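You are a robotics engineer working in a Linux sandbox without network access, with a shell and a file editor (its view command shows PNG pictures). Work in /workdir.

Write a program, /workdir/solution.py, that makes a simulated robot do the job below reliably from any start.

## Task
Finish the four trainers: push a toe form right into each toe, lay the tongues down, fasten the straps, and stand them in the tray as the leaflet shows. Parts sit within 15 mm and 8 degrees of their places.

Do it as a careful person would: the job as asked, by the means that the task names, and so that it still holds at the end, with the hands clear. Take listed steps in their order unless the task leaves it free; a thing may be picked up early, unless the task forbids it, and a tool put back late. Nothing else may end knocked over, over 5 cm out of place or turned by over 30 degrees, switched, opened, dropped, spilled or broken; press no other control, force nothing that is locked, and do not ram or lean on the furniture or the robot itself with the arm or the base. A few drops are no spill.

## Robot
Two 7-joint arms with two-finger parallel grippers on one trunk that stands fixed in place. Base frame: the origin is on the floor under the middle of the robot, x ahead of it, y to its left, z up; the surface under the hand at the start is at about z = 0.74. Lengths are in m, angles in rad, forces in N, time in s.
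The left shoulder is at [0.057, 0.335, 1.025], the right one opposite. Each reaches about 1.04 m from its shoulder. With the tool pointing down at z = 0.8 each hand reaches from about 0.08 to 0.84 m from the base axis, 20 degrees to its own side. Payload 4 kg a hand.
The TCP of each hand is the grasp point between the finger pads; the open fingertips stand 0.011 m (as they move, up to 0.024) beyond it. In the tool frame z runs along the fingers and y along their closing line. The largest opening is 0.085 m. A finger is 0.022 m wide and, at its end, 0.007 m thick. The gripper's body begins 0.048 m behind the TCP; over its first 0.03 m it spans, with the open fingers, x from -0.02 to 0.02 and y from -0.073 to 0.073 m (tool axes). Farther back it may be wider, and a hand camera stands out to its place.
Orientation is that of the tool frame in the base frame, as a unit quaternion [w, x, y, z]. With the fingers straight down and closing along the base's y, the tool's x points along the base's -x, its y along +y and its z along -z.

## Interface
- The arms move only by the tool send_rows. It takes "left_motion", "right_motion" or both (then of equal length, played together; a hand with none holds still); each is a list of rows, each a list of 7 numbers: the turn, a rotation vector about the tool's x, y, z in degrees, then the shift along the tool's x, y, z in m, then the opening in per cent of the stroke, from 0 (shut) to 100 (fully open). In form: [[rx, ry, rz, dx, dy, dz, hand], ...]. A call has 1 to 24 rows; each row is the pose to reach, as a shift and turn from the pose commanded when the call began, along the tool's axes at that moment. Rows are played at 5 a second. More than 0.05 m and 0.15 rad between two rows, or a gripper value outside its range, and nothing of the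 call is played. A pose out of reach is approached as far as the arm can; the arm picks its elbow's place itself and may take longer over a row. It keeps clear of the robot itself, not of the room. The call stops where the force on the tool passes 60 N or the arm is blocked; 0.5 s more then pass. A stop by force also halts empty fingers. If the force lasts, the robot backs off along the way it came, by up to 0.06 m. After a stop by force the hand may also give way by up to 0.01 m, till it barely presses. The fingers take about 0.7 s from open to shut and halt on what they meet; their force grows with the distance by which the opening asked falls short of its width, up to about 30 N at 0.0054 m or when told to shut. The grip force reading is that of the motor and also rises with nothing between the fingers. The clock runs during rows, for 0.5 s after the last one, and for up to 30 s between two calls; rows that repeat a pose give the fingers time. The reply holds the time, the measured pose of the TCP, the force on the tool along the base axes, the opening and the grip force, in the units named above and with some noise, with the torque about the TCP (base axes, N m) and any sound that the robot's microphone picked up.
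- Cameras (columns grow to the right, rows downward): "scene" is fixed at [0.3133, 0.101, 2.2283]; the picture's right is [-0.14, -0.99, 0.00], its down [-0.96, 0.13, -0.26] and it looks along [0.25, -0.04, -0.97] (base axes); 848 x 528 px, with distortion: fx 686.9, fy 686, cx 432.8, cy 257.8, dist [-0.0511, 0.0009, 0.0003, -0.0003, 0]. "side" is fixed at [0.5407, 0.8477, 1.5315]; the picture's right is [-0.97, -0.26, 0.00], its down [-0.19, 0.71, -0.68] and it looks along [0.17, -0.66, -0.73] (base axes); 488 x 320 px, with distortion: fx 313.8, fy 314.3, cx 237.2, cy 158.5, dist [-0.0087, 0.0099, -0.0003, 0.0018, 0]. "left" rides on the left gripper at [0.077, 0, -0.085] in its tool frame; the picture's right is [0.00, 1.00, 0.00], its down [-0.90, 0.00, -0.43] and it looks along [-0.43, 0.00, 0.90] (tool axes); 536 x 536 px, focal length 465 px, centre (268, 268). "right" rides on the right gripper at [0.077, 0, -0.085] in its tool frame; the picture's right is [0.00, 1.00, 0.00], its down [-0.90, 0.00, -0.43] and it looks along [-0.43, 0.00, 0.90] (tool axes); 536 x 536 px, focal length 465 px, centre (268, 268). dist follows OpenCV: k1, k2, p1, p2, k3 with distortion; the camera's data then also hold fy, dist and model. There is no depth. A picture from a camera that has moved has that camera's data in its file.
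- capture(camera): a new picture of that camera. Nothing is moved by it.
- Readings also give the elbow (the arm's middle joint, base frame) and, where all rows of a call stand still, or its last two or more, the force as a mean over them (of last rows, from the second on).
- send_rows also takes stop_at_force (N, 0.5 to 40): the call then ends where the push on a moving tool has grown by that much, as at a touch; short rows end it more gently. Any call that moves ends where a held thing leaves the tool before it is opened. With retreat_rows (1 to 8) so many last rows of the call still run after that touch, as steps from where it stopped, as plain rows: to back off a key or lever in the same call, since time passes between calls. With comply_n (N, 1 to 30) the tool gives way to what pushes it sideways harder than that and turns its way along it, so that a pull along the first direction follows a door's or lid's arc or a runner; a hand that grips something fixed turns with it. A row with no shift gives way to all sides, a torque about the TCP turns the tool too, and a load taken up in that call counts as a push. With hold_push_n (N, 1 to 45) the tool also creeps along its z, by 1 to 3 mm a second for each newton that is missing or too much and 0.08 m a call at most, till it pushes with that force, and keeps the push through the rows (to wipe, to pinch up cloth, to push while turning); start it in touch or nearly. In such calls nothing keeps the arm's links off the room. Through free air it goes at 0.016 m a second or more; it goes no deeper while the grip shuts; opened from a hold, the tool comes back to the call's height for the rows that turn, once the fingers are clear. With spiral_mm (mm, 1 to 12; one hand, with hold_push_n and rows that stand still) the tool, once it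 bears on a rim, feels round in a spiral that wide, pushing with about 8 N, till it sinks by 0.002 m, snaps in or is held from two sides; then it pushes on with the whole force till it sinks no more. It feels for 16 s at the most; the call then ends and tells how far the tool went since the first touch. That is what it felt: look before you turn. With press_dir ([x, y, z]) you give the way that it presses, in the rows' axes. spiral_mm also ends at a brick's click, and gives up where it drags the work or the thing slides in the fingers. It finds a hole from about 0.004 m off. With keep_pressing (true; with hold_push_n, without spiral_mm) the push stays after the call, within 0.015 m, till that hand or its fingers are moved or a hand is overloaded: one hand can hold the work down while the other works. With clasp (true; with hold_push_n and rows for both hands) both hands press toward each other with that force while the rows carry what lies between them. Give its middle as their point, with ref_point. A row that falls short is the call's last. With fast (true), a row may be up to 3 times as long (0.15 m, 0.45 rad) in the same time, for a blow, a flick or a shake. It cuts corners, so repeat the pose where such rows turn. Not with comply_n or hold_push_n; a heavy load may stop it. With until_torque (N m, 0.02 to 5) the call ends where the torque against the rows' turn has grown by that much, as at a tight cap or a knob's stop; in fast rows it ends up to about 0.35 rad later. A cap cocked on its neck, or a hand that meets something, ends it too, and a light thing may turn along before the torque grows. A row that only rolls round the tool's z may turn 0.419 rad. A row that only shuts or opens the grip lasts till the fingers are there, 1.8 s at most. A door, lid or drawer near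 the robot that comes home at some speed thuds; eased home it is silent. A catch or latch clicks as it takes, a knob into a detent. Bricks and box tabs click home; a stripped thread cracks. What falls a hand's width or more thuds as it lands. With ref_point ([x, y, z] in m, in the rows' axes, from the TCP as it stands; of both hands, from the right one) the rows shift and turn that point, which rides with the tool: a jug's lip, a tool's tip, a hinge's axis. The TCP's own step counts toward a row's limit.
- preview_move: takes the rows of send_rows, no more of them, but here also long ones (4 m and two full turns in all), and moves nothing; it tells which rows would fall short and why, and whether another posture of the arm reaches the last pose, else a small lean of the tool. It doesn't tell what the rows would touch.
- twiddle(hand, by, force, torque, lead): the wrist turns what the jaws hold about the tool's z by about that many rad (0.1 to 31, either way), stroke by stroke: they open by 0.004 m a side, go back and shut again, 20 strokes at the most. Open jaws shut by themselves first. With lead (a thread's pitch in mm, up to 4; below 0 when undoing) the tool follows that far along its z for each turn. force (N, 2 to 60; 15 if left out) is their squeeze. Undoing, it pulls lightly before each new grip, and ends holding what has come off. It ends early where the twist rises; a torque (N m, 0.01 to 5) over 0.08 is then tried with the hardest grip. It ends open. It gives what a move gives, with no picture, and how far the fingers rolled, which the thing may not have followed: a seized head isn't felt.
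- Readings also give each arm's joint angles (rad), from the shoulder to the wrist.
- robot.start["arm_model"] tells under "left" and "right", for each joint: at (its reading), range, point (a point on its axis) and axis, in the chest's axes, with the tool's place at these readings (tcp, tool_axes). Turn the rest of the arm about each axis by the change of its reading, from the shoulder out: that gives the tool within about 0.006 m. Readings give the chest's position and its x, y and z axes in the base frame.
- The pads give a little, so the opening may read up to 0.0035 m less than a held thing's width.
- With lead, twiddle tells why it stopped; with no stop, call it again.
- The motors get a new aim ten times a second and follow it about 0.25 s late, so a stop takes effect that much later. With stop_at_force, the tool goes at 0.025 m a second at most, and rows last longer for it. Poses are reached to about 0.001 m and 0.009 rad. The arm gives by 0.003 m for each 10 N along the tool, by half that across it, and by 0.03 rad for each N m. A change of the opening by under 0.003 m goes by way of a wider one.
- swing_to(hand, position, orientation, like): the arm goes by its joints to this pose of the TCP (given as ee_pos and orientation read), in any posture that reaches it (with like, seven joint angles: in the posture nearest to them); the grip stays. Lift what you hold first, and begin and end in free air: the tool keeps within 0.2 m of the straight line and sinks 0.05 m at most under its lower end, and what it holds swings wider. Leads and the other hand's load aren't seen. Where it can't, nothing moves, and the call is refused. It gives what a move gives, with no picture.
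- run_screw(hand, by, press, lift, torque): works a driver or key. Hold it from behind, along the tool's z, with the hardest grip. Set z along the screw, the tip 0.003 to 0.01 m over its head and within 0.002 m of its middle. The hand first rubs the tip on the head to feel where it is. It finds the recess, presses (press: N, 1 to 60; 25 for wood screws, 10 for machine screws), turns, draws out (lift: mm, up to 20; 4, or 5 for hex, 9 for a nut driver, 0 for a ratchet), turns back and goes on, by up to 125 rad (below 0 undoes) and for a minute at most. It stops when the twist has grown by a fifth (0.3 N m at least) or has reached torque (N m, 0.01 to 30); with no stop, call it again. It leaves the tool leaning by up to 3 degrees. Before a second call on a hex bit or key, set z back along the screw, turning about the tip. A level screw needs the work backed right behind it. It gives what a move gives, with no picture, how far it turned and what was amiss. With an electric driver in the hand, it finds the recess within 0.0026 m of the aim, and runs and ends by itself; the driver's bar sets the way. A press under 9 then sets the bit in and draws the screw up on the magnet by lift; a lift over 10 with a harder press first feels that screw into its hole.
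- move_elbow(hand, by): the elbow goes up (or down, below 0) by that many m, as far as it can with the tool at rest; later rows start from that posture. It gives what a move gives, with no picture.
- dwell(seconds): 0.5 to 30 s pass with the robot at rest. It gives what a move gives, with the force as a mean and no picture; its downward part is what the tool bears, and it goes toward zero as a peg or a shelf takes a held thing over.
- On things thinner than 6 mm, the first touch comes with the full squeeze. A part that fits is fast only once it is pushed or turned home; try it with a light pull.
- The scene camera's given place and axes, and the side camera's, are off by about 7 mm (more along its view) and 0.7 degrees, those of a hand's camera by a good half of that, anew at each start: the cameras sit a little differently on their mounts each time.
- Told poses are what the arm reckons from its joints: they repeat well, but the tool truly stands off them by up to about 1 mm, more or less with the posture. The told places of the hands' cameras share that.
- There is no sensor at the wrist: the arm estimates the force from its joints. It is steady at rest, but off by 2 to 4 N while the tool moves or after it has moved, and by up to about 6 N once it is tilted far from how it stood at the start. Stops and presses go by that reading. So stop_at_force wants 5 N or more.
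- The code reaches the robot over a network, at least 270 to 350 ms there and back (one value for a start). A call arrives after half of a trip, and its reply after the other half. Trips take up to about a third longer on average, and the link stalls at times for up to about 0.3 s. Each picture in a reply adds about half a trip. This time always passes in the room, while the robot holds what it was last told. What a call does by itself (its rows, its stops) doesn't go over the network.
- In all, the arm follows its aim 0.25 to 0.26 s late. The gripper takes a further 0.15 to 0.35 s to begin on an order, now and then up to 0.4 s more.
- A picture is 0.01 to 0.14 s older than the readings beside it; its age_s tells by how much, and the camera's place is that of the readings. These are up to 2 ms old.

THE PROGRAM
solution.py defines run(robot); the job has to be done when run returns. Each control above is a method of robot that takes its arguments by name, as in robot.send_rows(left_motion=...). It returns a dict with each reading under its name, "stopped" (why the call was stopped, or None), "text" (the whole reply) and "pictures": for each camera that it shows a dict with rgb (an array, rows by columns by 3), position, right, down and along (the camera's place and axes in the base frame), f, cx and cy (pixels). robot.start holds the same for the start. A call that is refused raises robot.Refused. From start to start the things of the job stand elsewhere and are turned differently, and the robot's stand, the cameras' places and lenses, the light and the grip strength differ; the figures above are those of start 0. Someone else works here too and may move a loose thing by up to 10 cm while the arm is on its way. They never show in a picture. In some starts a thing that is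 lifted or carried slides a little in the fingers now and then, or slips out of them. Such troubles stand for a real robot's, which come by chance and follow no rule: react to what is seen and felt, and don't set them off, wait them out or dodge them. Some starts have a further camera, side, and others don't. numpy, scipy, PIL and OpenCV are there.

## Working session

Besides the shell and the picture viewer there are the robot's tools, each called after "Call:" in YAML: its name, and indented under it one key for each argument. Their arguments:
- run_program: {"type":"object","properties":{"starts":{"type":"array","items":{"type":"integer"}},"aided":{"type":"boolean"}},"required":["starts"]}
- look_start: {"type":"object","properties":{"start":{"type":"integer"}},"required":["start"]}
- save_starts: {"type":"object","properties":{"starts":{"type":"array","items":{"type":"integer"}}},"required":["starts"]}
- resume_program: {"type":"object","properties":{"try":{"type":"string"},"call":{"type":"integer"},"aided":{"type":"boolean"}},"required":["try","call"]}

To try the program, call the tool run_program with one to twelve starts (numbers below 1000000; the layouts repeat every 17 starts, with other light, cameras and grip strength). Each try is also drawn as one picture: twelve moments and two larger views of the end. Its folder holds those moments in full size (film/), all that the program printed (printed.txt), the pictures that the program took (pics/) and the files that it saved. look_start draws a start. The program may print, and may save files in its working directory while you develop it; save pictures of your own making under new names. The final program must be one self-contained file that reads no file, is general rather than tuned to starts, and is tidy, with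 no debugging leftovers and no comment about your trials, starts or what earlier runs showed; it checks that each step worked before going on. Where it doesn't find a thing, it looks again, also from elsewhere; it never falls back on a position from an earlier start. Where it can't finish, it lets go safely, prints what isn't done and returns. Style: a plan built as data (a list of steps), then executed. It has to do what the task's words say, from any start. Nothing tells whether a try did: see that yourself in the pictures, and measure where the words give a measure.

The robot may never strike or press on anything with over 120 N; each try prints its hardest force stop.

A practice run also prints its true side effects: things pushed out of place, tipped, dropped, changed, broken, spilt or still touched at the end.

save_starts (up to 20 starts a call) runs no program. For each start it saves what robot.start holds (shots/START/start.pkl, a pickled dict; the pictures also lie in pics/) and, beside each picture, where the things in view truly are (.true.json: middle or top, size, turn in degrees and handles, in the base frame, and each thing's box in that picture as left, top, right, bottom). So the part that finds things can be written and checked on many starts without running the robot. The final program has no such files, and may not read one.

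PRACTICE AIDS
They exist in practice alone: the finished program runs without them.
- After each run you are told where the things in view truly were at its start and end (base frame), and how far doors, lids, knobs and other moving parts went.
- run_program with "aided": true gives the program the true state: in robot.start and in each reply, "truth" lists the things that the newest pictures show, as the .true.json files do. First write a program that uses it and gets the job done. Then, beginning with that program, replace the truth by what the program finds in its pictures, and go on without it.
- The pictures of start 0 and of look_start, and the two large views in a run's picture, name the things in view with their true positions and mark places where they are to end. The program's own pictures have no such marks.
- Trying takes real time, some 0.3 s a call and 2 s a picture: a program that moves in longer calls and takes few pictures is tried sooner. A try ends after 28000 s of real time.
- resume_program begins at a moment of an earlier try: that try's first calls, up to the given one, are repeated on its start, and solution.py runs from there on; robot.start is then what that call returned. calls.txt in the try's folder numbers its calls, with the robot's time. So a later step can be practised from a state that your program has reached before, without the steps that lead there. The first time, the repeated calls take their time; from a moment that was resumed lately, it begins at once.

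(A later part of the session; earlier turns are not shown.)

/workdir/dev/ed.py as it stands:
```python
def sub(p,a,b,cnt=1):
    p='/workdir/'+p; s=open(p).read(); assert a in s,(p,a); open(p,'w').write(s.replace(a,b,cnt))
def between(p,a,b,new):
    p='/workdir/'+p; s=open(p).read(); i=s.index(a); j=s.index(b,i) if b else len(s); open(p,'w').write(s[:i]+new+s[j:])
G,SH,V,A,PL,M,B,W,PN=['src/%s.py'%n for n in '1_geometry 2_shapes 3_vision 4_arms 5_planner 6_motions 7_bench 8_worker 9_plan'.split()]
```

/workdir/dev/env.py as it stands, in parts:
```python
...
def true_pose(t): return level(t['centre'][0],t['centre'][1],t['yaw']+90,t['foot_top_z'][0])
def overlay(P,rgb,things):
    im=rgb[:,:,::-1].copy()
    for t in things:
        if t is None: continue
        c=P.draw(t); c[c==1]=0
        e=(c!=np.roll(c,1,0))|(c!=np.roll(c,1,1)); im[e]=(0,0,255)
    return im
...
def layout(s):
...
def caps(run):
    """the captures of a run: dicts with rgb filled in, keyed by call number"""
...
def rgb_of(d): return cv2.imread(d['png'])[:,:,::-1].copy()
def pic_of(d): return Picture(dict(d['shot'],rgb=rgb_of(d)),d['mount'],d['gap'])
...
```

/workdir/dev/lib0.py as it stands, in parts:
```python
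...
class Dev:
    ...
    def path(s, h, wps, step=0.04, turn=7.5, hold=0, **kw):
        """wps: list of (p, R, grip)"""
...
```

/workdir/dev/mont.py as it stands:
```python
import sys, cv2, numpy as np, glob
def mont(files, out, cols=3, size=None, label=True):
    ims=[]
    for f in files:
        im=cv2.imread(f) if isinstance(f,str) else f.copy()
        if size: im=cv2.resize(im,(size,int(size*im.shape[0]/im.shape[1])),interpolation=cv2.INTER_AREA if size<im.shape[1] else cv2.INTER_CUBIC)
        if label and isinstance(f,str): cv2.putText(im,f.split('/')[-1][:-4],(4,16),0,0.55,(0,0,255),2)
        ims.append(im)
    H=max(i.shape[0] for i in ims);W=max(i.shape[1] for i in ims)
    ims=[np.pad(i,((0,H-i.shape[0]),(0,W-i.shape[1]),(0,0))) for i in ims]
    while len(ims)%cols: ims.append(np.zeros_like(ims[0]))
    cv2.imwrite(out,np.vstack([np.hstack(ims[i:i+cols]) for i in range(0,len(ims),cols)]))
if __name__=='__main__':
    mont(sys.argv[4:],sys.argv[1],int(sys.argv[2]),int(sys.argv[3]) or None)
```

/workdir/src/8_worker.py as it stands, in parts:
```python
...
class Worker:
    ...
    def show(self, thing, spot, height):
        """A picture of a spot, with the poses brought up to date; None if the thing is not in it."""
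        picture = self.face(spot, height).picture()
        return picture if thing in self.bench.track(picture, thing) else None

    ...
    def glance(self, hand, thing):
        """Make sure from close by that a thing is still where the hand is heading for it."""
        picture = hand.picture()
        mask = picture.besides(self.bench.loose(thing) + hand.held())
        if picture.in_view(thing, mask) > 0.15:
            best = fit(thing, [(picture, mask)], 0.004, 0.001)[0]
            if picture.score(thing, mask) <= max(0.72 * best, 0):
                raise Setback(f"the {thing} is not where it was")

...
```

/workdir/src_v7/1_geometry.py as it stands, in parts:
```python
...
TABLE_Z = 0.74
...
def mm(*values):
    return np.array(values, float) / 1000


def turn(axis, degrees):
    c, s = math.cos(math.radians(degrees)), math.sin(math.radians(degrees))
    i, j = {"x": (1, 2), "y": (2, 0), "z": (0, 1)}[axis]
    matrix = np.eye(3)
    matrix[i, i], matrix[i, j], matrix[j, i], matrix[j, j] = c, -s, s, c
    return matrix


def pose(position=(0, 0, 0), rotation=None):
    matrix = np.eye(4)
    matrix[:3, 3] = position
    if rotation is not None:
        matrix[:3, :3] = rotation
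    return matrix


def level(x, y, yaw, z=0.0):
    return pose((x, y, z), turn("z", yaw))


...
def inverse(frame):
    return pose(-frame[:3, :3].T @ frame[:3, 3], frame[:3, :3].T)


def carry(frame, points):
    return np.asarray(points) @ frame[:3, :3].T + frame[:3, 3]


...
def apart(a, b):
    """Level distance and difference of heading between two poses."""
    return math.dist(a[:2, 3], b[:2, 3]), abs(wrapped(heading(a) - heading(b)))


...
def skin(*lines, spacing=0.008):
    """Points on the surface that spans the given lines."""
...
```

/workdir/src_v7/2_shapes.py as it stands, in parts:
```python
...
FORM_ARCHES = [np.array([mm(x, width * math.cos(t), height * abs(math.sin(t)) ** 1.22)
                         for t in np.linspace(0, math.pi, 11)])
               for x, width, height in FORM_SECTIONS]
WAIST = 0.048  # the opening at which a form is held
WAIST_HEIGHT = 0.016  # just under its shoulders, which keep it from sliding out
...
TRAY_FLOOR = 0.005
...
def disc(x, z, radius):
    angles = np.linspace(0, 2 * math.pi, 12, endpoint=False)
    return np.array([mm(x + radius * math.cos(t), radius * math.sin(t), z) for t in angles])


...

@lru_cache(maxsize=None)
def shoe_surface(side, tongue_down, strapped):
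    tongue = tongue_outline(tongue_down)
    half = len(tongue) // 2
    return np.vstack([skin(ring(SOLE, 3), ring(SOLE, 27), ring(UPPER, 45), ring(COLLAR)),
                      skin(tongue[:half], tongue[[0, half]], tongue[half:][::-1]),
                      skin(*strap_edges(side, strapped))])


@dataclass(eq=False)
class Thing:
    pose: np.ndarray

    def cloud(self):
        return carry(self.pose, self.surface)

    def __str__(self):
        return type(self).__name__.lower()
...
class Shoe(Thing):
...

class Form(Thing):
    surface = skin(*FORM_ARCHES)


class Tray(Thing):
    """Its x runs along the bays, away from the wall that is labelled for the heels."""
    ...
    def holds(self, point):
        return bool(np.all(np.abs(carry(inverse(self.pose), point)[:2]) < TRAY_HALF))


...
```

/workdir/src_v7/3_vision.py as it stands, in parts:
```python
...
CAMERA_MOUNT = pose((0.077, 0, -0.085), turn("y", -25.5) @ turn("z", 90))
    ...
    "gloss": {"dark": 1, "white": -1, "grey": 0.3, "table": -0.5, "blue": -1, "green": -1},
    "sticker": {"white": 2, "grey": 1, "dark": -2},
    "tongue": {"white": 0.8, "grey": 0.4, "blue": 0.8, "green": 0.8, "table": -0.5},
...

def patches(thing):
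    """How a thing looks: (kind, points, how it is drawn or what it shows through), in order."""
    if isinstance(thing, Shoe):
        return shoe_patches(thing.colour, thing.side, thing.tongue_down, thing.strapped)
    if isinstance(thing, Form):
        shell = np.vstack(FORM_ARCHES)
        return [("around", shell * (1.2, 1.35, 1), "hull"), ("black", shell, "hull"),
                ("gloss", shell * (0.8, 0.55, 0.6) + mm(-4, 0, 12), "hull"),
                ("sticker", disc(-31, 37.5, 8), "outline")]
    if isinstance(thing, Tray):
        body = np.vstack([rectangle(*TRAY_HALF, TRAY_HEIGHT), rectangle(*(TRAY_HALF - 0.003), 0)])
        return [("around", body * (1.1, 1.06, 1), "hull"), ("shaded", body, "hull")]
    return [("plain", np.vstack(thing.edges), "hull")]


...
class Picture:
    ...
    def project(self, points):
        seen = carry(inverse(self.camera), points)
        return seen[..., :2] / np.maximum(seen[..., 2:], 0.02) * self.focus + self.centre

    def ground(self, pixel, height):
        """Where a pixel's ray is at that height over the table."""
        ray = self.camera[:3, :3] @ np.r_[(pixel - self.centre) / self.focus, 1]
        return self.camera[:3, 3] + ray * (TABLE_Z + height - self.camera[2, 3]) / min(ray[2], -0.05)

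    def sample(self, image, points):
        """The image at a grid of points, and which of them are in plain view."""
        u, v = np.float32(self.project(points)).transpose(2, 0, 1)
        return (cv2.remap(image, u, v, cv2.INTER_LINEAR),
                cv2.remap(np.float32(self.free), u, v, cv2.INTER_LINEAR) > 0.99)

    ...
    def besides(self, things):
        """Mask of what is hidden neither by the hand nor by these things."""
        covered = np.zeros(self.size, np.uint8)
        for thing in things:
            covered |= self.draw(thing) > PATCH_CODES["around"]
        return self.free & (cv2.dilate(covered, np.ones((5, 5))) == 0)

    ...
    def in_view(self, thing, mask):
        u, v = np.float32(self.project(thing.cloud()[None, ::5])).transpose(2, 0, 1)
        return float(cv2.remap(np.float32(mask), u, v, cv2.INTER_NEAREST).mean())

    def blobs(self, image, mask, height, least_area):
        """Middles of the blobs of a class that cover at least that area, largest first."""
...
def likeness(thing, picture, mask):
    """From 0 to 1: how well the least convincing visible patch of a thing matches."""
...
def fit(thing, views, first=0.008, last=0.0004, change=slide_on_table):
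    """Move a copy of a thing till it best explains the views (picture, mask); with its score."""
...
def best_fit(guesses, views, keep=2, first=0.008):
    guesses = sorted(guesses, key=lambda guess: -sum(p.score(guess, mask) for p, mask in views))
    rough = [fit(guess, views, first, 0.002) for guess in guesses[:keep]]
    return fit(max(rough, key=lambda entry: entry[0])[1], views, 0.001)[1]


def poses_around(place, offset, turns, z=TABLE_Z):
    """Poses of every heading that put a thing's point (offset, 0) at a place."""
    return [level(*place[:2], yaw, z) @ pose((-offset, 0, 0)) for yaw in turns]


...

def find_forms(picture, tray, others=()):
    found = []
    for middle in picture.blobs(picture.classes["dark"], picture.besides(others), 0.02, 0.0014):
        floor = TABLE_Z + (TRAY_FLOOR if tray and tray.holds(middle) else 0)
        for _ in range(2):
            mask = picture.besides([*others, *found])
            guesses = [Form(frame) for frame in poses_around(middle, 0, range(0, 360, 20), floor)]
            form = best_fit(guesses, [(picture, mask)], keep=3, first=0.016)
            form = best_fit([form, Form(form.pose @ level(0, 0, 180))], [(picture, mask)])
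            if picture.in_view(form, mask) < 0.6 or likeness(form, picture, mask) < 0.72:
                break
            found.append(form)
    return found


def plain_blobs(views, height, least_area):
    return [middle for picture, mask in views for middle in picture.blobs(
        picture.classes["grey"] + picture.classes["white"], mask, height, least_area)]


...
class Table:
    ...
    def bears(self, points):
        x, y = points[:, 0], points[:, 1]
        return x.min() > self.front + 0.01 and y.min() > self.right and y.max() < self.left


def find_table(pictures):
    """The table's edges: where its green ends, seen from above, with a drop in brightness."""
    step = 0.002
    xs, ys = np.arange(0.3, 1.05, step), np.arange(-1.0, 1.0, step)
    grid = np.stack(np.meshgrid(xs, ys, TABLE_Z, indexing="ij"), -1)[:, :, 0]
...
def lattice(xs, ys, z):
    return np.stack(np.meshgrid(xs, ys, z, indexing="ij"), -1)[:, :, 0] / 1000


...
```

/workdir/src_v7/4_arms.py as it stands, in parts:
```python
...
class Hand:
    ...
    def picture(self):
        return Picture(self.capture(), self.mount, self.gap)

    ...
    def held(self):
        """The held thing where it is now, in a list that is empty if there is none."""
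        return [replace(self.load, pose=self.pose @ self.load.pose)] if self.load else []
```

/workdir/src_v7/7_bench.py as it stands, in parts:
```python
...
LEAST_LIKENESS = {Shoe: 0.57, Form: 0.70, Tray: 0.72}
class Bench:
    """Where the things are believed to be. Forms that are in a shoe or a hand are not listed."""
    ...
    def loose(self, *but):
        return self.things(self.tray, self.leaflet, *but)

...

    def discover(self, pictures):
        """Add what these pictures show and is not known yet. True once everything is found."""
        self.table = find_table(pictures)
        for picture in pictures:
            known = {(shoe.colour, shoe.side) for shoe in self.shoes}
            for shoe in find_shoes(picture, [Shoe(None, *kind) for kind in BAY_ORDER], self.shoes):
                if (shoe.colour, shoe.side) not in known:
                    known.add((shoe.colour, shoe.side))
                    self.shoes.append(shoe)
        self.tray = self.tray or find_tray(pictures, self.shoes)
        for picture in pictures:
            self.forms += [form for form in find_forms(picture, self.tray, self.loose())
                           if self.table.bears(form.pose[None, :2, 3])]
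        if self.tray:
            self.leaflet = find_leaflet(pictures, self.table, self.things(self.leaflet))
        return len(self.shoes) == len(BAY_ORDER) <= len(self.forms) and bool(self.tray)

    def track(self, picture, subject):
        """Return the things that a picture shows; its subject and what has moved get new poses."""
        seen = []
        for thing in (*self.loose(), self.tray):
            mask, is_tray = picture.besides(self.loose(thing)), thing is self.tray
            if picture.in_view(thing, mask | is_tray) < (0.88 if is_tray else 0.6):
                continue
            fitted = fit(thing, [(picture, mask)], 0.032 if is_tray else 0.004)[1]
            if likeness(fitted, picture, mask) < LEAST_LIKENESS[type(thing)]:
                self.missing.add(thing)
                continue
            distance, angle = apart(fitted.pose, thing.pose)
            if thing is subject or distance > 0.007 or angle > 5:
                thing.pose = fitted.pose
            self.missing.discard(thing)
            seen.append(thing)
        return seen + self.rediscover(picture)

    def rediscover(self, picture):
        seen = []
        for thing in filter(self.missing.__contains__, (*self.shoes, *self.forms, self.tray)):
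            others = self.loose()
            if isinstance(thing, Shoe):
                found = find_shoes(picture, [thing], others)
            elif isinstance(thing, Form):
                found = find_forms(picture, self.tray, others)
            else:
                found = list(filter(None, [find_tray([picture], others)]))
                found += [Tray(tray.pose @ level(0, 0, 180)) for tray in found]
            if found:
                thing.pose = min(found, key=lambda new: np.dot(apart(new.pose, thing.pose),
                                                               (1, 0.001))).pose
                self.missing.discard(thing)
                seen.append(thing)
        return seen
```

View /workdir/runs/033_start133/film.png

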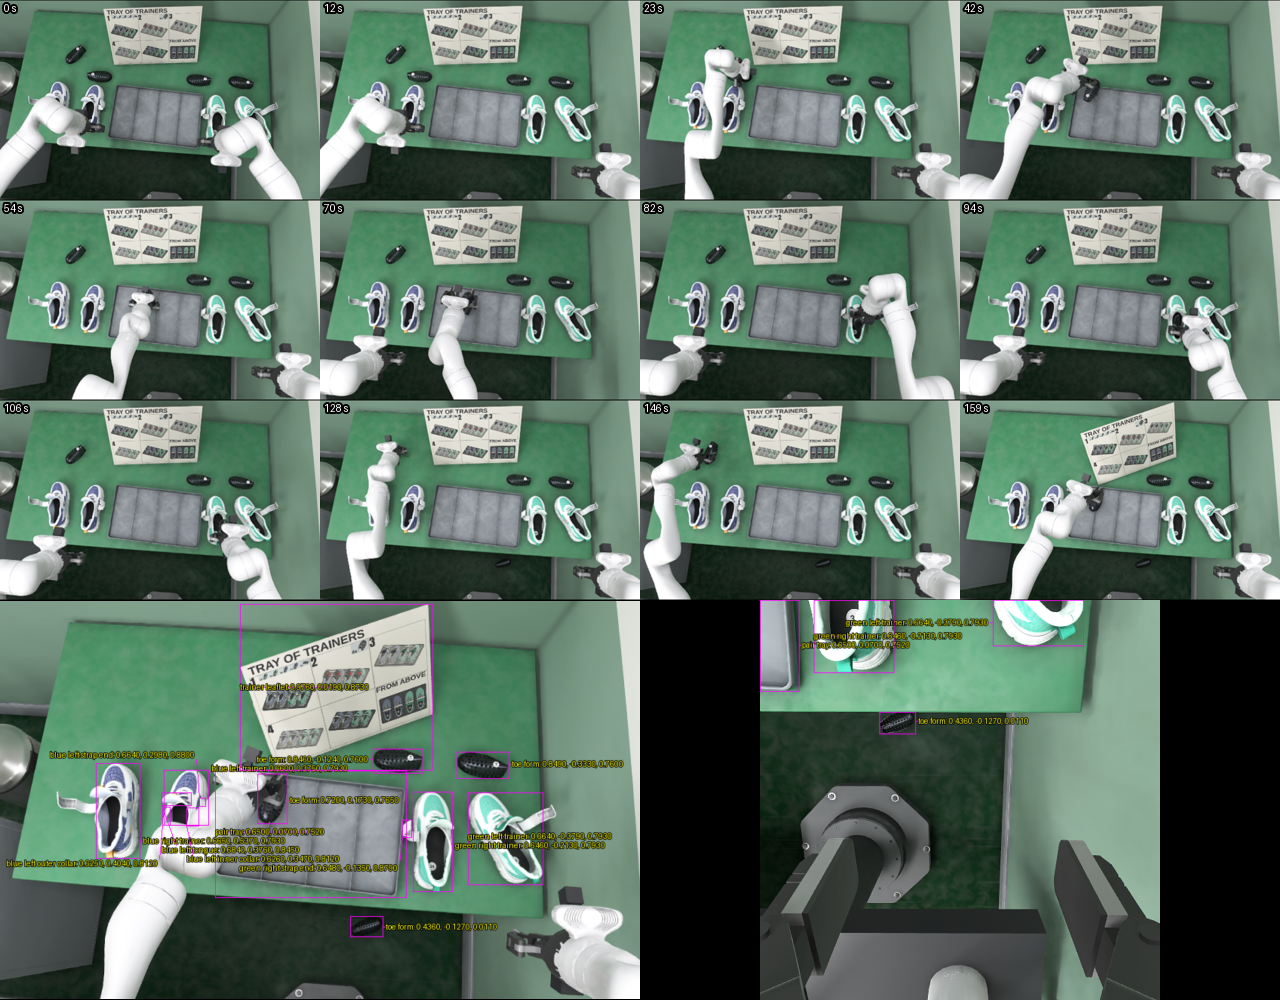

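```bash
cd /workdir && for s in 122 125 129 132 133; do echo == $s; grep -v "^LOG" runs/032_start$s/printed.txt | grep -B1 -A1 "left the tool" | sed 's/; the commanded pose is now the measured one//' | cut -c1-170; done; python3 dev/s.py 031 124 131 134 128 129| cut -c1-420
```

```text
== 122
#50 t162 insert_form form blue left trainer [left cost 6.3 at [0.713 0.135 0.834] yaw -30 tilt 45 roll 0]
   #62 send_rows stopped in row 9 (left hand): the held thing left the tool [1.0, 1.9, -1.7]
  #69 saw blue left trainer (0.649,0.395,4) err(0.7,-1.1,-0.4) z0.740 tilt0 T/S [64.4, 86.2] form [-7.  1. 57.] t18 y0
== 125
#61 t193 insert_form form blue left trainer [left cost 8.3 at [0.707 0.144 0.833] yaw -31 tilt 50 roll 0]
   #73 send_rows stopped in row 9 (left hand): the held thing left the tool [-2.2, -2.4, 0.9]
  #80 saw blue left trainer (0.699,0.365,1) err(-0.3,-0.4,0.7) z0.740 tilt0 T/S [62.2, 86.2] form [-6.  2. 56.] t17 y3
== 129
#48 t163 insert_form form blue left trainer [left cost 8.1 at [0.708 0.136 0.833] yaw -30 tilt 50 roll 0]
   #60 send_rows stopped in row 9 (left hand): the held thing left the tool [1.5, 1.5, 0.2]
  #67 saw blue left trainer (0.696,0.370,-2) err(-0.1,-0.6,-0.1) z0.740 tilt0 T/S [61.1, 86.2] form [-12.   3.  57.] t19 y3
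== 132
#50 t165 insert_form form blue left trainer [left cost 9.7 at [0.721 0.136 0.833] yaw -30 tilt 50 roll 0]
   #62 send_rows stopped in row 6 (left hand): the held thing left the tool [0.9, -0.2, 0.3]
  #69 saw blue left trainer (0.714,0.368,5) err(1.8,0.2,-0.4) z0.740 tilt0 T/S [62.0, 86.2] form [-7.  1. 57.] t18 y-1
== 133
#212 t554 move_form form [left cost 21.5 at [0.933 0.539 0.829] yaw -13 tilt 40 roll -0]
   #218 send_rows stopped in row 7 (left hand): the held thing left the tool [0.0, -0.6, 0.7]
      INHAND #218 t572 carry_form:1659 l [0.921 0.46  0.804] g45.0 F[0.0, -0.6, 0.7] inhand [ 11. -79. -25.] dtilt -0 dyaw -0
--
#289 t772 move_form form [left cost 7.8 at [0.701 0.019 0.832] yaw -32 tilt 0 roll 0]
   #296 send_rows stopped in row 22 (left hand): the held thing left the tool [0.0, 0.7, -0.4]
      INHAND #296 t799 carry_form:1659 l [0.706 0.018 0.805] g44.3 F[0.0, 0.7, -0.4] inhand [  2.  16. -23.] dtilt -0 dyaw -11
== 124 
  #27 I:br P LEFT#43 (-6,-1,56 t17 y1)s48/-1 U (14,-4,42 t2 y-7)s35/1 U (51,2,43 t1 y-3)s1/3 
  #72 I:bl N N D D P LEFT#143 (-1,2,54 t15 y0)s45/3 U (14,1,42 t2 y-2)s37/2 U (52,-1,43 t1 y-1)s1/-1 
  #173 I:gr N N [form moved] 
  #198 I:gr N D P (-5,-2,55 t17 y0)s47/-2 U (18,-2,42 t2 y-3)s32/-1 U (51,0,43 t1 y-1)s3/0 
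  #269 I:gl N N P LEFT#302 ~ [right hand was stopped on its way] ?f 
  #310 I:gl P LEFT#325 (-9,1,57 t18 y0)s51/3 U (28,3,42 t1 y0)s24/3 U (50,0,43 t1 y0)s1/1 T...x4 St...x4 t St...x11 t ND Mgr Mbr t Mbl 
  END 644 calls 1598.8 s; cpu 125
== 128 REF:swing_to it found no way there; nothing #23 REF:swing_to it found no way there; nothing #25 
  #30 I:br D D P ~ t (-8,-0,82 t63 y1)sUP/0 E t (-7,1,82 t62 y2)sUP/0 Tip (-12,-1,58 t19 y0)s56/-5 H t (-12,-2,58 t17 y-1)s55/-6 H (-10,-1,57 t17 y-1)s53/-5 U (26,-2,42 t1 y0)s24/-1 U (50,2,43 t1 y-2)s1/2 
  #149 I:bl N P ~ LEFT#178 (-11,-4,51 t19 y-1)s61/-9 H (20,2,42 t2 y-1)s31/3 U (51,-1,43 t1 y1)s2/-1 
  #207 I:gr N D D P ~ t (-8,-1,81 t60 y-1)sUP/0 E t (-10,-1,81 t59 y-2)sUP/0 Tip (-11,-2,57 t18 y-1)s52/-2 U (41,-1,43 t1 y14)s9/-8 S (50,-1,43 t1 y13)s1/-9 U (53,-2,43 t2 y13)s-1/-9 S = U (52,-1,43 t2 y13)s-1/-8 S = U (52,-2,43 t1 y11)s-1/-9 S = U (52,-1,43 t2 y11)s-2/-7 ND 
  #398 I:gl N D D P ~ t (-6,1,79 t53 y0)sUP/0 E (-23,7,51 t19 y2)s71/11 H t (-23,6,51 t19 y-1)s71/11 H (-22,6,51 t19 y-2)s70/13 U = H (20,3,42 t2 y9)s30/-2 U (50,-2,43 t1 y5)s1/-6 U (50,-2,43 t1 y4)s2/-3 T...x3 St...x3 t St...x8 Mgl [noway move green left]...x12 ND Mbr t Mbl t 
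  END 819 calls 2190.9 s; cpu 174
== 129 Mbr t 
  #40 I:br D D P (-13,-1,58 t20 y0)s55/-4 U (15,-3,42 t2 y-5)s35/0 U (51,0,43 t1 y0)s1/2 
  #118 I:bl N N t N D P (-12,2,58 t19 y0)s54/2 U (25,1,42 t1 y0)s25/2 U (51,-0,43 t1 y0)s1/-1 
  #214 I:gr D D P (-13,-2,58 t19 y0)s54/-2 U (26,-1,42 t1 y0)s26/-1 U (51,2,43 t1 y-1)s1/1 
  #291 I:gl N N D ~ [right hand nohold] ?f 
  #332 I:gl D LEFT#341 ~ [right hand was stopped on its way] ~ ?f 
  #349 I:gl D LEFT#358 ~ [right hand was stopped on its way] ?f 
  #366 I:gl D LEFT#375 ~ [right hand was stopped on its way] ?f 
  #383 I:gl D LEFT#392 ~ [right hand was stopped on its way] ?f 
  #400 I:gl D [right hand nohold] ?f 
  #416 I:gl D LEFT#425 ~ [right hand was stopped on its way] ?f 
  #433 I:gl D LEFT#442 ~ [right hand was stopped on its way] ~ ?f 
  #450 I:gl D LEFT#459 ~ [right hand was stopped on its way] ?f 
  #467 I:gl D LEFT#476 ~ [right hand was stopped on its way] ?f 
  #484 I:gl D ~ [right hand nohold] ?f 
  #501 I:gl D ~ [right hand nohold] ?f ND T...x3 St...x3 Mgr Mbr Mbl 
  END 676 calls 1829.6 s; cpu 213
== 131 REF:swing_to it found no way there; nothing #23 REF:swing_to it found no way there; nothing #25 
  #30 I:br D P LEFT#55 ~ [left hand was stopped on its way] ?f 
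  #62 I:br ?f ?f [lost sight of form] ?f 
  #76 I:br ?f ?f [lost sight of form] ?f 
  #90 I:br ?f ?f [lost sight of form] ?f 
  #104 I:br ?f ?f [lost sight of form] ?f 
  #118 I:br ?f ?f [lost sight of form] ?f 
  #132 I:br D [left hand nohold] ~ back ?f 
  #150 I:br ?f D [left hand nohold] ~ back ?f 
  #172 I:br D [left hand nohold] ~ back ?f 
  #190 I:br D [left hand nohold] ~ back ?f 
  #208 I:br D [form moved] 
  #218 I:br D [form moved] ND 
  #230 I:bl D [form moved] 
  #240 I:bl D [form moved] 
  #250 I:bl D [left hand nohold] ~ back [left hand nohold] [During handling of above exception, another exce] [too many setbacks] 
  END 263 calls 791.4 s; cpu 181
== 134 
  #29 I:br D P (-13,-2,58 t20 y-1)s54/-3 U (22,-2,42 t2 y-1)s28/-1 U (51,1,43 t1 y0)s2/0 
  #90 I:bl D D t P ~ (-10,2,57 t19 y2)s52/2 U (17,2,42 t2 y4)s32/0 U (51,-0,43 t1 y0)s2/1 
  #168 I:gr P ~ (-17,-7,51 t18 y-3)s67/-10 H (21,-4,42 t2 y-9)s29/0 U (51,4,43 t1 y-5)s1/6 U (51,3,43 t1 y-4)s2/4 Mgl 
  #235 I:gl D P LEFT#259 ~ [right hand was stopped on its way] ?f [form unseen] 
  #294 I:gl ?f [form unseen] 
  #332 I:gl ?f [form unseen] 
  #370 I:gl ?f [form unseen] 
  #408 I:gl ?f [form unseen] 
  #446 I:gl ?f [form unseen] 
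  #484 I:gl ?f [form unseen] 
  #522 I:gl ?f [form unseen] 
  #560 I:gl ?f [form unseen] 
  #598 I:gl ?f [form unseen] 
  #636 I:gl ?f [form unseen] ND (51,1,43 t1 y0)s1/0 T T t T St...x3 Mgr Mgr Mbl ~ t Mbr 
  END 849 calls 2180.2 s; cpu 220
```

```bash
cd /workdir
python3 - <<'E'
import sys; sys.path.insert(0,'dev')
from ed import *
sub(SH,'''WAIST = 0.048 ''','''FORM_SHELL = skin(*FORM_ARCHES)
UPTURN = pose(mm(0, 0, 32), turn("y", 11) @ turn("x", 180))  # how a form lies on its back
WAIST = 0.048 ''')
sub(SH,'''class Form(Thing):
    surface = skin(*FORM_ARCHES)
''','''@dataclass(eq=False)
class Form(Thing):
    upturned: bool = False

    @property
    def surface(self):
        return carry(UPTURN, FORM_SHELL) if self.upturned else FORM_SHELL
''')
sub(V,'''        shell = np.vstack(FORM_ARCHES)
        return [("around", shell * (1.2, 1.35, 1), "hull"), ("black", shell, "hull"),
                ("gloss", shell * (0.8, 0.55, 0.6) + mm(-4, 0, 12), "hull"),
                ("sticker", disc(-31, 37.5, 8), "outline")]''','''        return form_patches(thing.upturned)''')
sub(V,'''def patches(thing):''','''@lru_cache(maxsize=None)
def form_patches(upturned):
    shell = np.vstack(FORM_ARCHES)
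    details = [("gloss", shell * (0.8, 0.55, 0.6) + mm(-4, 0, 12), "hull"),
               ("sticker", disc(-31, 37.5, 8), "outline")]
    if upturned:
        shell, details = carry(UPTURN, shell), []
    return [("around", shell * (1.2, 1.35, 1), "hull"), ("black", shell, "hull"), *details]


def patches(thing):''')
E
cat > dev/t_up.py <<'E'
import sys; sys.path.insert(0,'/workdir/dev')
from env import *
from multiprocessing import Pool
def one(run):
    out=[]; seen=Counter()
    for n,d in caps(run).items():
        if d['load'] or np.allclose(d['mount'],CAMERA_MOUNT) or 'glance' in d['tag']: continue
        P=None
        shoes=[Shoe(true_pose(t),t['name'].split()[0],1 if 'right' in t['name'] else -1) for t in d['truth'] if t['name'].endswith('trainer')]
        for t in d['truth']:
            if t['name']!='toe form' or t['centre'][2]>0.778 or t['centre'][2]<0.7: continue
            up=t['tilt']>90
            f=Form(level(*t['centre'][:2],t['yaw']+(-90 if up else 90),0.74 if t['centre'][2]<0.763 else 0.745),up)
            if not up and (seen[tuple(t['centre'])]>=1): continue
            P=P or pic_of(d); mask=P.besides(shoes)
            if P.in_view(f,mask)<0.6: continue
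            seen[tuple(t['centre'])]+=1
            if seen[tuple(t['centre'])]>6: continue
            fits={(u,r):fit(Form(f.pose@level(0,0,r),u),[(P,mask)]) for u in (False,True) for r in (0,180)}
            def st(g):
                v,ok=P.sample(P.bright,carry(g.pose,disc(-31,37.5,5.5))[None]); return np.percentile(v,75)
            good=fits[up,0]; other=max(fits[not up,0],fits[not up,180],key=lambda e:e[0]); upr=max(fits[False,0],fits[False,180],key=lambda e:e[0])[1]
            out.append((up,run,n,t['tilt'],round(other[0]/good[0],2),round(fits[up,180][0]/good[0],2),round(float(st(upr)),2),round(float(likeness(good[1],P,mask)),2),(1000*carry(inverse(f.pose),good[1].pose[:3,3])[:2]).round(),round(apart(good[1].pose,f.pose)[1]),round(P.in_view(f,mask),2)))
    return out
runs=[r.split('/')[-1] for r in sorted(glob.glob('/workdir/runs/03[12]_start*'))]
with Pool(4) as p: R=sum(p.map(one,runs),[])
U=[r for r in R if not r[0]]
print(len(U),'upright: other ratio',np.percentile([r[4] for r in U],[50,90,99,100]),'sticker',np.percentile([r[6] for r in U],[0,1,5,50]))
for r in R:
    if r[0] or r[4]>0.98 or r[6]<0.7 or r[3]>3: print(*r)
E
nproc; time python3 dev/t_up.py
```

```text
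2
137 upright: other ratio [0.66  0.824 0.903 0.97 ] sticker [0.   0.   0.   1.77]
False 031_start102 29 0 0.89 0.78 0.0 0.93 [-0. -1.] 0 0.64
False 031_start102 177 0 0.84 0.83 0.0 0.93 [-0.  1.] 0 0.78
False 031_start125 81 0 0.71 0.78 0.0 0.85 [ 0. -2.] 2 0.78
False 031_start128 207 0 0.85 0.88 0.0 0.94 [-2.  2.] 0 0.67
True 031_start131 60 169 1.33 0.97 0.72 0.77 [1. 1.] 3 1.0
True 031_start131 64 169 1.38 0.97 0.77 0.74 [3. 1.] 0 1.0
True 031_start131 66 169 1.21 0.95 0.76 0.81 [2. 1.] 2 1.0
True 031_start131 68 169 1.4 0.97 0.76 0.74 [-0.  0.] 1 1.0
True 031_start131 70 169 1.23 0.94 0.77 0.8 [2. 1.] 1 1.0
True 031_start131 72 169 1.39 0.97 0.77 0.74 [2. 1.] 0 1.0
True 031_start131 148 169 1.2 0.95 0.76 0.81 [3. 0.] 2 1.0
True 031_start131 152 169 1.39 0.96 0.76 0.74 [2. 0.] 0 1.0
True 031_start131 154 169 1.2 0.95 0.72 0.81 [ 2. -0.] 1 1.0
True 031_start131 156 169 1.44 0.97 0.77 0.73 [2. 1.] 1 1.0
True 031_start131 170 169 1.15 0.95 0.69 0.83 [3. 0.] 1 1.0
True 031_start131 174 169 1.4 0.96 0.77 0.74 [2. 0.] 0 1.0
True 031_start131 188 169 1.2 0.92 0.74 0.81 [2. 1.] 1 1.0
True 031_start131 192 169 1.43 0.94 0.75 0.73 [2. 1.] 0 1.0
True 031_start131 206 169 1.21 0.93 0.73 0.8 [2. 1.] 0 1.0
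True 031_start131 210 169 1.45 0.93 0.81 0.73 [2. 1.] 0 1.0
True 031_start131 220 169 1.43 0.94 0.77 0.74 [1. 1.] 1 1.0
True 031_start131 230 169 1.19 0.99 0.0 0.85 [4. 0.] 2 0.72
True 031_start131 232 169 1.42 0.93 0.82 0.74 [2. 1.] 0 1.0
True 031_start131 240 169 1.18 0.99 0.0 0.85 [4. 0.] 1 0.72
False 031_start133 163 0 0.78 0.93 0.31 0.93 [-0. -1.] 0 0.66
False 031_start134 170 0 0.97 0.8 0.0 0.98 [-1. -0.] 0 0.66
False 032_start102 184 9 0.58 0.74 1.61 0.89 [-1. -0.] 2 1.0
False 032_start102 186 0 0.87 0.97 0.0 0.9 [-3.  0.] 2 0.69
False 032_start125 27 0 0.79 0.86 0.38 0.96 [-0. -2.] 0 0.67
False 032_start128 179 10 0.6 0.73 1.55 0.91 [-0.  2.] 2 1.0
False 032_start129 200 9 0.72 0.73 1.72 0.87 [-2. -2.] 5 1.0
False 032_start129 205 0 0.91 0.92 0.0 0.91 [-4. -1.] 3 0.71
False 032_start132 29 0 0.86 0.84 0.0 0.91 [0. 0.] 0 0.62
True 032_start132 192 169 1.08 0.98 0.69 0.83 [6. 1.] 1 0.98
True 032_start132 196 169 0.89 1.0 0.45 0.9 [9. 2.] 3 0.98
True 032_start132 275 169 0.95 0.95 0.84 0.82 [5. 6.] 3 0.95
True 032_start132 277 169 0.96 0.99 0.8 0.86 [10.  7.] 5 0.76
True 032_start133 202 169 2.18 0.89 0.91 0.62 [4. 1.] 2 1.0
True 032_start133 204 169 1.13 1.0 0.43 0.86 [6. 3.] 4 0.88
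True 032_start133 311 169 1.37 1.02 0.7 0.73 [ 4. -1.] 4 0.74
False 032_start135 27 0 0.85 0.89 0.0 0.98 [0. 2.] 0 0.69
False 032_start135 166 0 0.86 0.88 0.0 0.94 [-2. -0.] 0 0.79
True 032_start135 197 169 1.88 0.92 0.97 0.63 [ 2. -1.] 1 0.98
True 032_start135 199 169 0.4 1.0 0.98 0.0 [-129. -107.] 35 0.91
real	0m31.812s
user	0m58.693s
sys	0m1.:00s
```

```bash
cd /workdir && cat > dev/t_up2.py <<'E'
import sys; sys.path.insert(0,'/workdir/dev')
from env import *
ims=[]
for run,n in (('031_start131',60),('031_start131',66),('032_start132',192),('032_start132',275),('032_start133',202),('032_start135',197)):
    d=caps(run)[n]; P=pic_of(d)
    t=[t for t in d['truth'] if t['name']=='toe form' and t['tilt']>150][0]
    f=Form(level(*t['centre'][:2],t['yaw']-90,0.74),True); u,v=P.project(f.pose[:3,3]).astype(int)
    col=[]
    for im in (overlay(P,rgb_of(d),[f]), np.uint8(np.dstack([P.classes['dark']]*3)*255)):
        im=cv2.copyMakeBorder(im,110,110,110,110,0)[v:v+220,u:u+220]; col.append(im)
    ims.append(np.vstack(col))
cv2.imwrite('/workdir/v/show.png',np.hstack(ims))
E
python3 dev/t_up2.py
```

```text
(no output)
```

View /workdir/v/show.png

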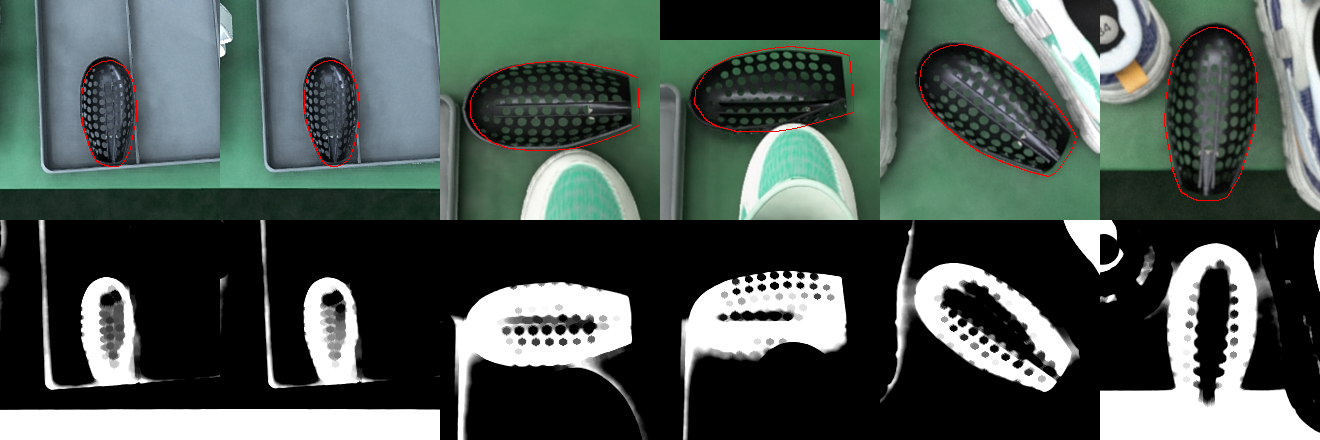

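```bash
cd /workdir && python3 - <<'E'
import sys; sys.path.insert(0,'dev')
from ed import *
sub(SH,'pose(mm(0, 0, 32), turn("y", 11)','pose(mm(2.5, 0, 32), turn("y", 11)')
between(V,'@lru_cache(maxsize=None)\ndef form_patches','def patches(thing)','''@lru_cache(maxsize=None)
def form_patches(upturned):
    shell = carry(UPTURN if upturned else pose(), np.vstack(FORM_ARCHES))
    body = [("around", shell * (1.2, 1.35, 1), "hull"), ("black", shell, "hull")]
    if upturned:
        return body + [("hollow", shell * (0.85, 0.65, 0.6) + mm(-6, 0, 2), "hull")]
    return body + [("gloss", shell * (0.8, 0.55, 0.6) + mm(-4, 0, 12), "hull"),
                   ("sticker", disc(-31, 37.5, 8), "outline")]


''')
sub(V,'''    "sticker": {''','''    "hollow": {"dark": 1, "white": -1, "grey": 0.5, "table": 0.1},
    "sticker": {''')
between(V,'def find_forms(','def plain_blobs','''def lies_upturned(form, picture):
    """Whether neither end of a form shows the sticker; as believed unless both are in view."""
    ends = carry(form.pose, [disc(x, 37.5, 5.5) for x in (-31, 31)])
    values, seen = picture.sample(picture.bright, ends)
    return bool(np.percentile(values, 75, axis=1).max() < 1.2) if seen.all() else form.upturned


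def find_forms(picture, tray, mask):
    found = []
    for middle in picture.blobs(picture.classes["dark"], mask, 0.02, 0.0014):
        floor = TABLE_Z + (TRAY_FLOOR if tray and tray.holds(middle) else 0)
        for _ in range(2):
            guesses = [Form(frame) for frame in poses_around(middle, 0, range(0, 360, 20), floor)]
            form = best_fit(guesses, [(picture, mask)], keep=3, first=0.016)
            form = best_fit([Form(form.pose @ level(0, 0, yaw), lies_upturned(form, picture))
                             for yaw in (0, 180)], [(picture, mask)])
            if picture.in_view(form, mask) < 0.6 or likeness(form, picture, mask) < 0.72:
                break
            found.append(form)
            mask = mask & picture.besides([form])
    return found


''')
sub(V,'''        return x.min() > self.front + 0.01 and y.min() > self.right and y.max() < self.left
''','''        return x.min() > self.front + 0.01 and y.min() > self.right and y.max() < self.left

    def mask(self, picture):
        pixels = np.dstack(np.meshgrid(*map(np.arange, picture.size[::-1])))
        x, y, _ = picture.ground(pixels, 0).transpose(2, 0, 1)
        return (x > self.front + 0.004) & (y > self.right + 0.004) & (y < self.left - 0.004)
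''')
between(V,'    def ground(self','    def sample(','''    def ground(self, pixels, height):
        """Where the pixels' rays are at that height over the table."""
        rays = (pixels - self.centre) / self.focus @ self.camera[:3, :2].T + self.camera[:3, 2]
        drop = TABLE_Z + height - self.camera[2, 3]
        return self.camera[:3, 3] + rays * drop / np.minimum(rays[..., 2:], -0.05)

''')
sub(B,'''    def discover(self''','''    def mask(self, picture, thing, held=()):
        """The pixels that can tell about a thing; the floor is as dark as a form."""
        mask = picture.besides([*self.loose(thing), *held])
        return mask & self.table.mask(picture) if isinstance(thing, Form) else mask

    def discover(self''')
sub(B,'''            self.forms += [form for form in find_forms(picture, self.tray, self.loose())
                           if self.table.bears(form.pose[None, :2, 3])]''','''            self.forms += find_forms(picture, self.tray, self.mask(picture, Form(None)))''')
sub(B,'''picture.besides(self.loose(thing)), thing is self.tray''','''self.mask(picture, thing), thing is self.tray''')
sub(B,'''            if likeness(fitted, picture, mask) < LEAST_LIKENESS[type(thing)]:
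''','''            turned_over = (thing is subject and isinstance(thing, Form)
                           and lies_upturned(fitted, picture) != thing.upturned)
            if turned_over or likeness(fitted, picture, mask) < LEAST_LIKENESS[type(thing)]:
''')
sub(B,'found = find_forms(picture, self.tray, others)','found = find_forms(picture, self.tray, self.mask(picture, thing))')
sub(B,'''                thing.pose = min(found, key=lambda new: np.dot(apart(new.pose, thing.pose),
                                                               (1, 0.001))).pose
''','''                nearest = min(found, key=lambda new: np.dot(apart(new.pose, thing.pose), (1, 0.001)))
                vars(thing).update(vars(nearest))
''')
sub(W,'mask = picture.besides(self.bench.loose(thing) + hand.held())','mask = self.bench.mask(picture, thing, hand.held())')
E
cat > dev/t_up.py <<'E'
import sys; sys.path.insert(0,'/workdir/dev')
from env import *
from multiprocessing import Pool
def one(run):
    out=[]; seen=Counter(); table=layout(int(run.split('start')[1])%17)[4]
    for n,d in caps(run).items():
        if d['load'] or np.allclose(d['mount'],CAMERA_MOUNT) or 'glance' in d['tag']: continue
        P=None; found=None
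        B=Bench(); B.table=table
        B.shoes=[Shoe(**v) for k,v in d['things'] if k=='Shoe']; B.tray=([Tray(**v) for k,v in d['things'] if k=='Tray'] or [None])[0]
        for t in d['truth']:
            if t['name']!='toe form' or t['centre'][2]>0.778 or t['centre'][2]<0.7: continue
            up=t['tilt']>90
            f=Form(level(*t['centre'][:2],t['yaw']+(-90 if up else 90),0.74 if t['centre'][2]<0.763 else 0.745),up)
            if seen[tuple(t['centre'])]>=(4 if up else 1): continue
            P=P or pic_of(d); mask=B.mask(P,f)
            if P.in_view(f,mask)<0.7: continue
            seen[tuple(t['centre'])]+=1
            if found is None: found=find_forms(P,B.tray,mask)
            g=min(found,key=lambda g:apart(g.pose,f.pose)[0],default=None)
            if g is None or apart(g.pose,f.pose)[0]>0.03: out.append((False,up,run,n,t['tilt'],'NOT FOUND',round(P.in_view(f,mask),2))); continue
            dd,a=apart(g.pose,f.pose)
            out.append((g.upturned==up and dd<0.006 and a<8,up,run,n,t['tilt'],g.upturned,round(float(likeness(g,P,mask)),2),(1000*carry(inverse(f.pose),g.pose[:3,3])[:2]).round(),round(a),round(P.in_view(f,mask),2)))
    return out
runs=[r.split('/')[-1] for r in sorted(glob.glob('/workdir/runs/03[12]_start*')+glob.glob('/workdir/runs/028_start*'))]
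with Pool(2) as p: R=sum(p.map(one,runs),[])
print(len(R))
for r in R:
    if not r[0] or r[1]: print(*r)
E
time python3 dev/t_up.py
```

```text
272
False True 028_start121 272 171 NOT FOUND 0.72
False True 028_start121 274 171 True 0.78 [ 3. -1.] 179 0.71
True True 028_start121 276 171 True 0.84 [-1.  2.] 2 0.84
False True 028_start121 278 171 True 0.83 [2. 6.] 7 0.78
False True 028_start121 411 173 True 0.75 [1. 1.] 179 0.76
False True 028_start121 413 173 True 0.78 [-0.  2.] 179 0.83
True True 028_start121 423 173 True 0.81 [1. 5.] 5 0.81
False True 028_start121 425 173 True 0.77 [1. 0.] 180 0.83
False True 031_start131 60 169 True 0.87 [-3. -1.] 180 1.0
True True 031_start131 64 169 True 0.88 [-1.  0.] 0 1.0
True True 031_start131 66 169 True 0.9 [-0.  0.] 0 1.0
False True 031_start131 68 169 True 0.89 [-4. -0.] 178 1.0
True True 031_start131 148 169 True 0.9 [-0.  0.] 1 1.0
True True 031_start131 152 169 True 0.88 [-0. -0.] 0 1.0
True True 031_start131 154 169 True 0.91 [-0.  0.] 0 1.0
True True 031_start131 156 169 True 0.89 [-1.  0.] 0 1.0
True True 031_start131 170 169 True 0.91 [-0.  0.] 1 1.0
True True 031_start131 174 169 True 0.89 [-1. -0.] 0 1.0
True True 031_start131 188 169 True 0.92 [-1.  1.] 0 1.0
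True True 031_start131 192 169 True 0.9 [-1.  0.] 0 1.0
True True 031_start131 206 169 True 0.92 [-1.  1.] 1 1.0
True True 031_start131 210 169 True 0.92 [-1.  1.] 0 1.0
True True 031_start131 220 169 True 0.9 [-1.  1.] 0 1.0
False True 031_start131 230 169 False 0.89 [  5. -11.] 6 0.72
True True 032_start132 192 169 True 0.87 [3. 1.] 2 0.98
False True 032_start132 196 169 True 0.87 [5. 1.] 171 0.98
False True 032_start132 275 169 True 0.83 [3. 6.] 2 0.95
False True 032_start132 277 169 True 0.85 [7. 7.] 5 0.74
True True 032_start133 202 169 True 0.88 [ 1. -0.] 1 1.0
False True 032_start133 204 169 True 0.87 [-0.  2.] 167 0.91
False True 032_start133 311 169 True 0.85 [ 3. -2.] 168 0.74
True True 032_start135 197 169 True 0.94 [ 1. -1.] 0 0.81
False True 032_start135 199 169 NOT FOUND 0.79
real	1m50.519s
user	3m22.283s
sys	0m4.908s
```

```bash
cd /workdir && cat > dev/t_up2.py <<'E'
import sys; sys.path.insert(0,'/workdir/dev')
from env import *
ims=[]
for run,ns in (('028_start121',(272,274,276,278,411,413,423,425)),('031_start131',(60,64,66,68)),('032_start132',(192,196,275,277)),('032_start133',(202,204,311)),('032_start135',(197,))):
  C=caps(run)
  for n in ns:
    d=C[n]; P=pic_of(d)
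    t=max([t for t in d['truth'] if t['name']=='toe form' and t['tilt']>150 and t['centre'][2]>0.7],key=lambda t:-math.dist(t['centre'][:2],P.camera[:2,3]))
    f=Form(level(*t['centre'][:2],t['yaw']-90,0.74),True); u,v=np.clip(P.project(f.pose[:3,3]).astype(int),0,535)
    def tex(s):
        v=np.log(P.sample(P.bright,carry(f.pose,lattice(s*np.arange(30,47),range(-14,15),10)))[0]+0.05); return np.abs(v-cv2.GaussianBlur(v,(0,0),2.5)).mean()
    print(run,n,'%.3f %.3f'%(tex(1),tex(-1)),d['tag'][:30])
    if n in (272,276,411,413,60,68): ims.append(cv2.copyMakeBorder(overlay(P,rgb_of(d),[f]),110,110,110,110,0)[v:v+220,u:u+220])
cv2.imwrite('/workdir/v/show.png',np.hstack(ims))
E
python3 dev/t_up2.py
```

```text
028_start121 272 0.063 0.112 search<look_at<inspect<carry_o
028_start121 274 0.098 0.129 search<look_at<inspect<carry_o
028_start121 276 0.090 0.179 search<look_at<inspect<carry_o
028_start121 278 0.094 0.198 search<look_at<inspect<carry_o
028_start121 411 0.100 0.153 look_at<inspect<carry_out
028_start121 413 0.116 0.186 look_at<inspect<carry_out
028_start121 423 0.087 0.171 search<look_at<fetch_form<put_
028_start121 425 0.080 0.213 look_at<fetch_form<put_form_in
031_start131 60 0.079 0.128 search<look_at<inspect<carry_o
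031_start131 64 0.093 0.192 look_at<put_form_in<fill<carry
031_start131 66 0.078 0.132 search<look_at<put_form_in<fil
031_start131 68 0.090 0.197 look_at<put_form_in<fill<carry
032_start132 192 0.087 0.207 drop<put_form_in<_run
032_start132 196 0.138 0.126 drop<put_form_in<_run
032_start132 275 0.144 0.129 drop<put_form_in<_run
032_start132 277 0.110 0.136 drop<put_form_in<_run
032_start133 202 0.101 0.212 drop<put_form_in<_run
032_start133 204 0.125 0.127 drop<put_form_in<_run
032_start133 311 0.123 0.098 drop<put_form_in<_run
032_start135 197 0.079 0.182 drop<put_form_in<_run
```

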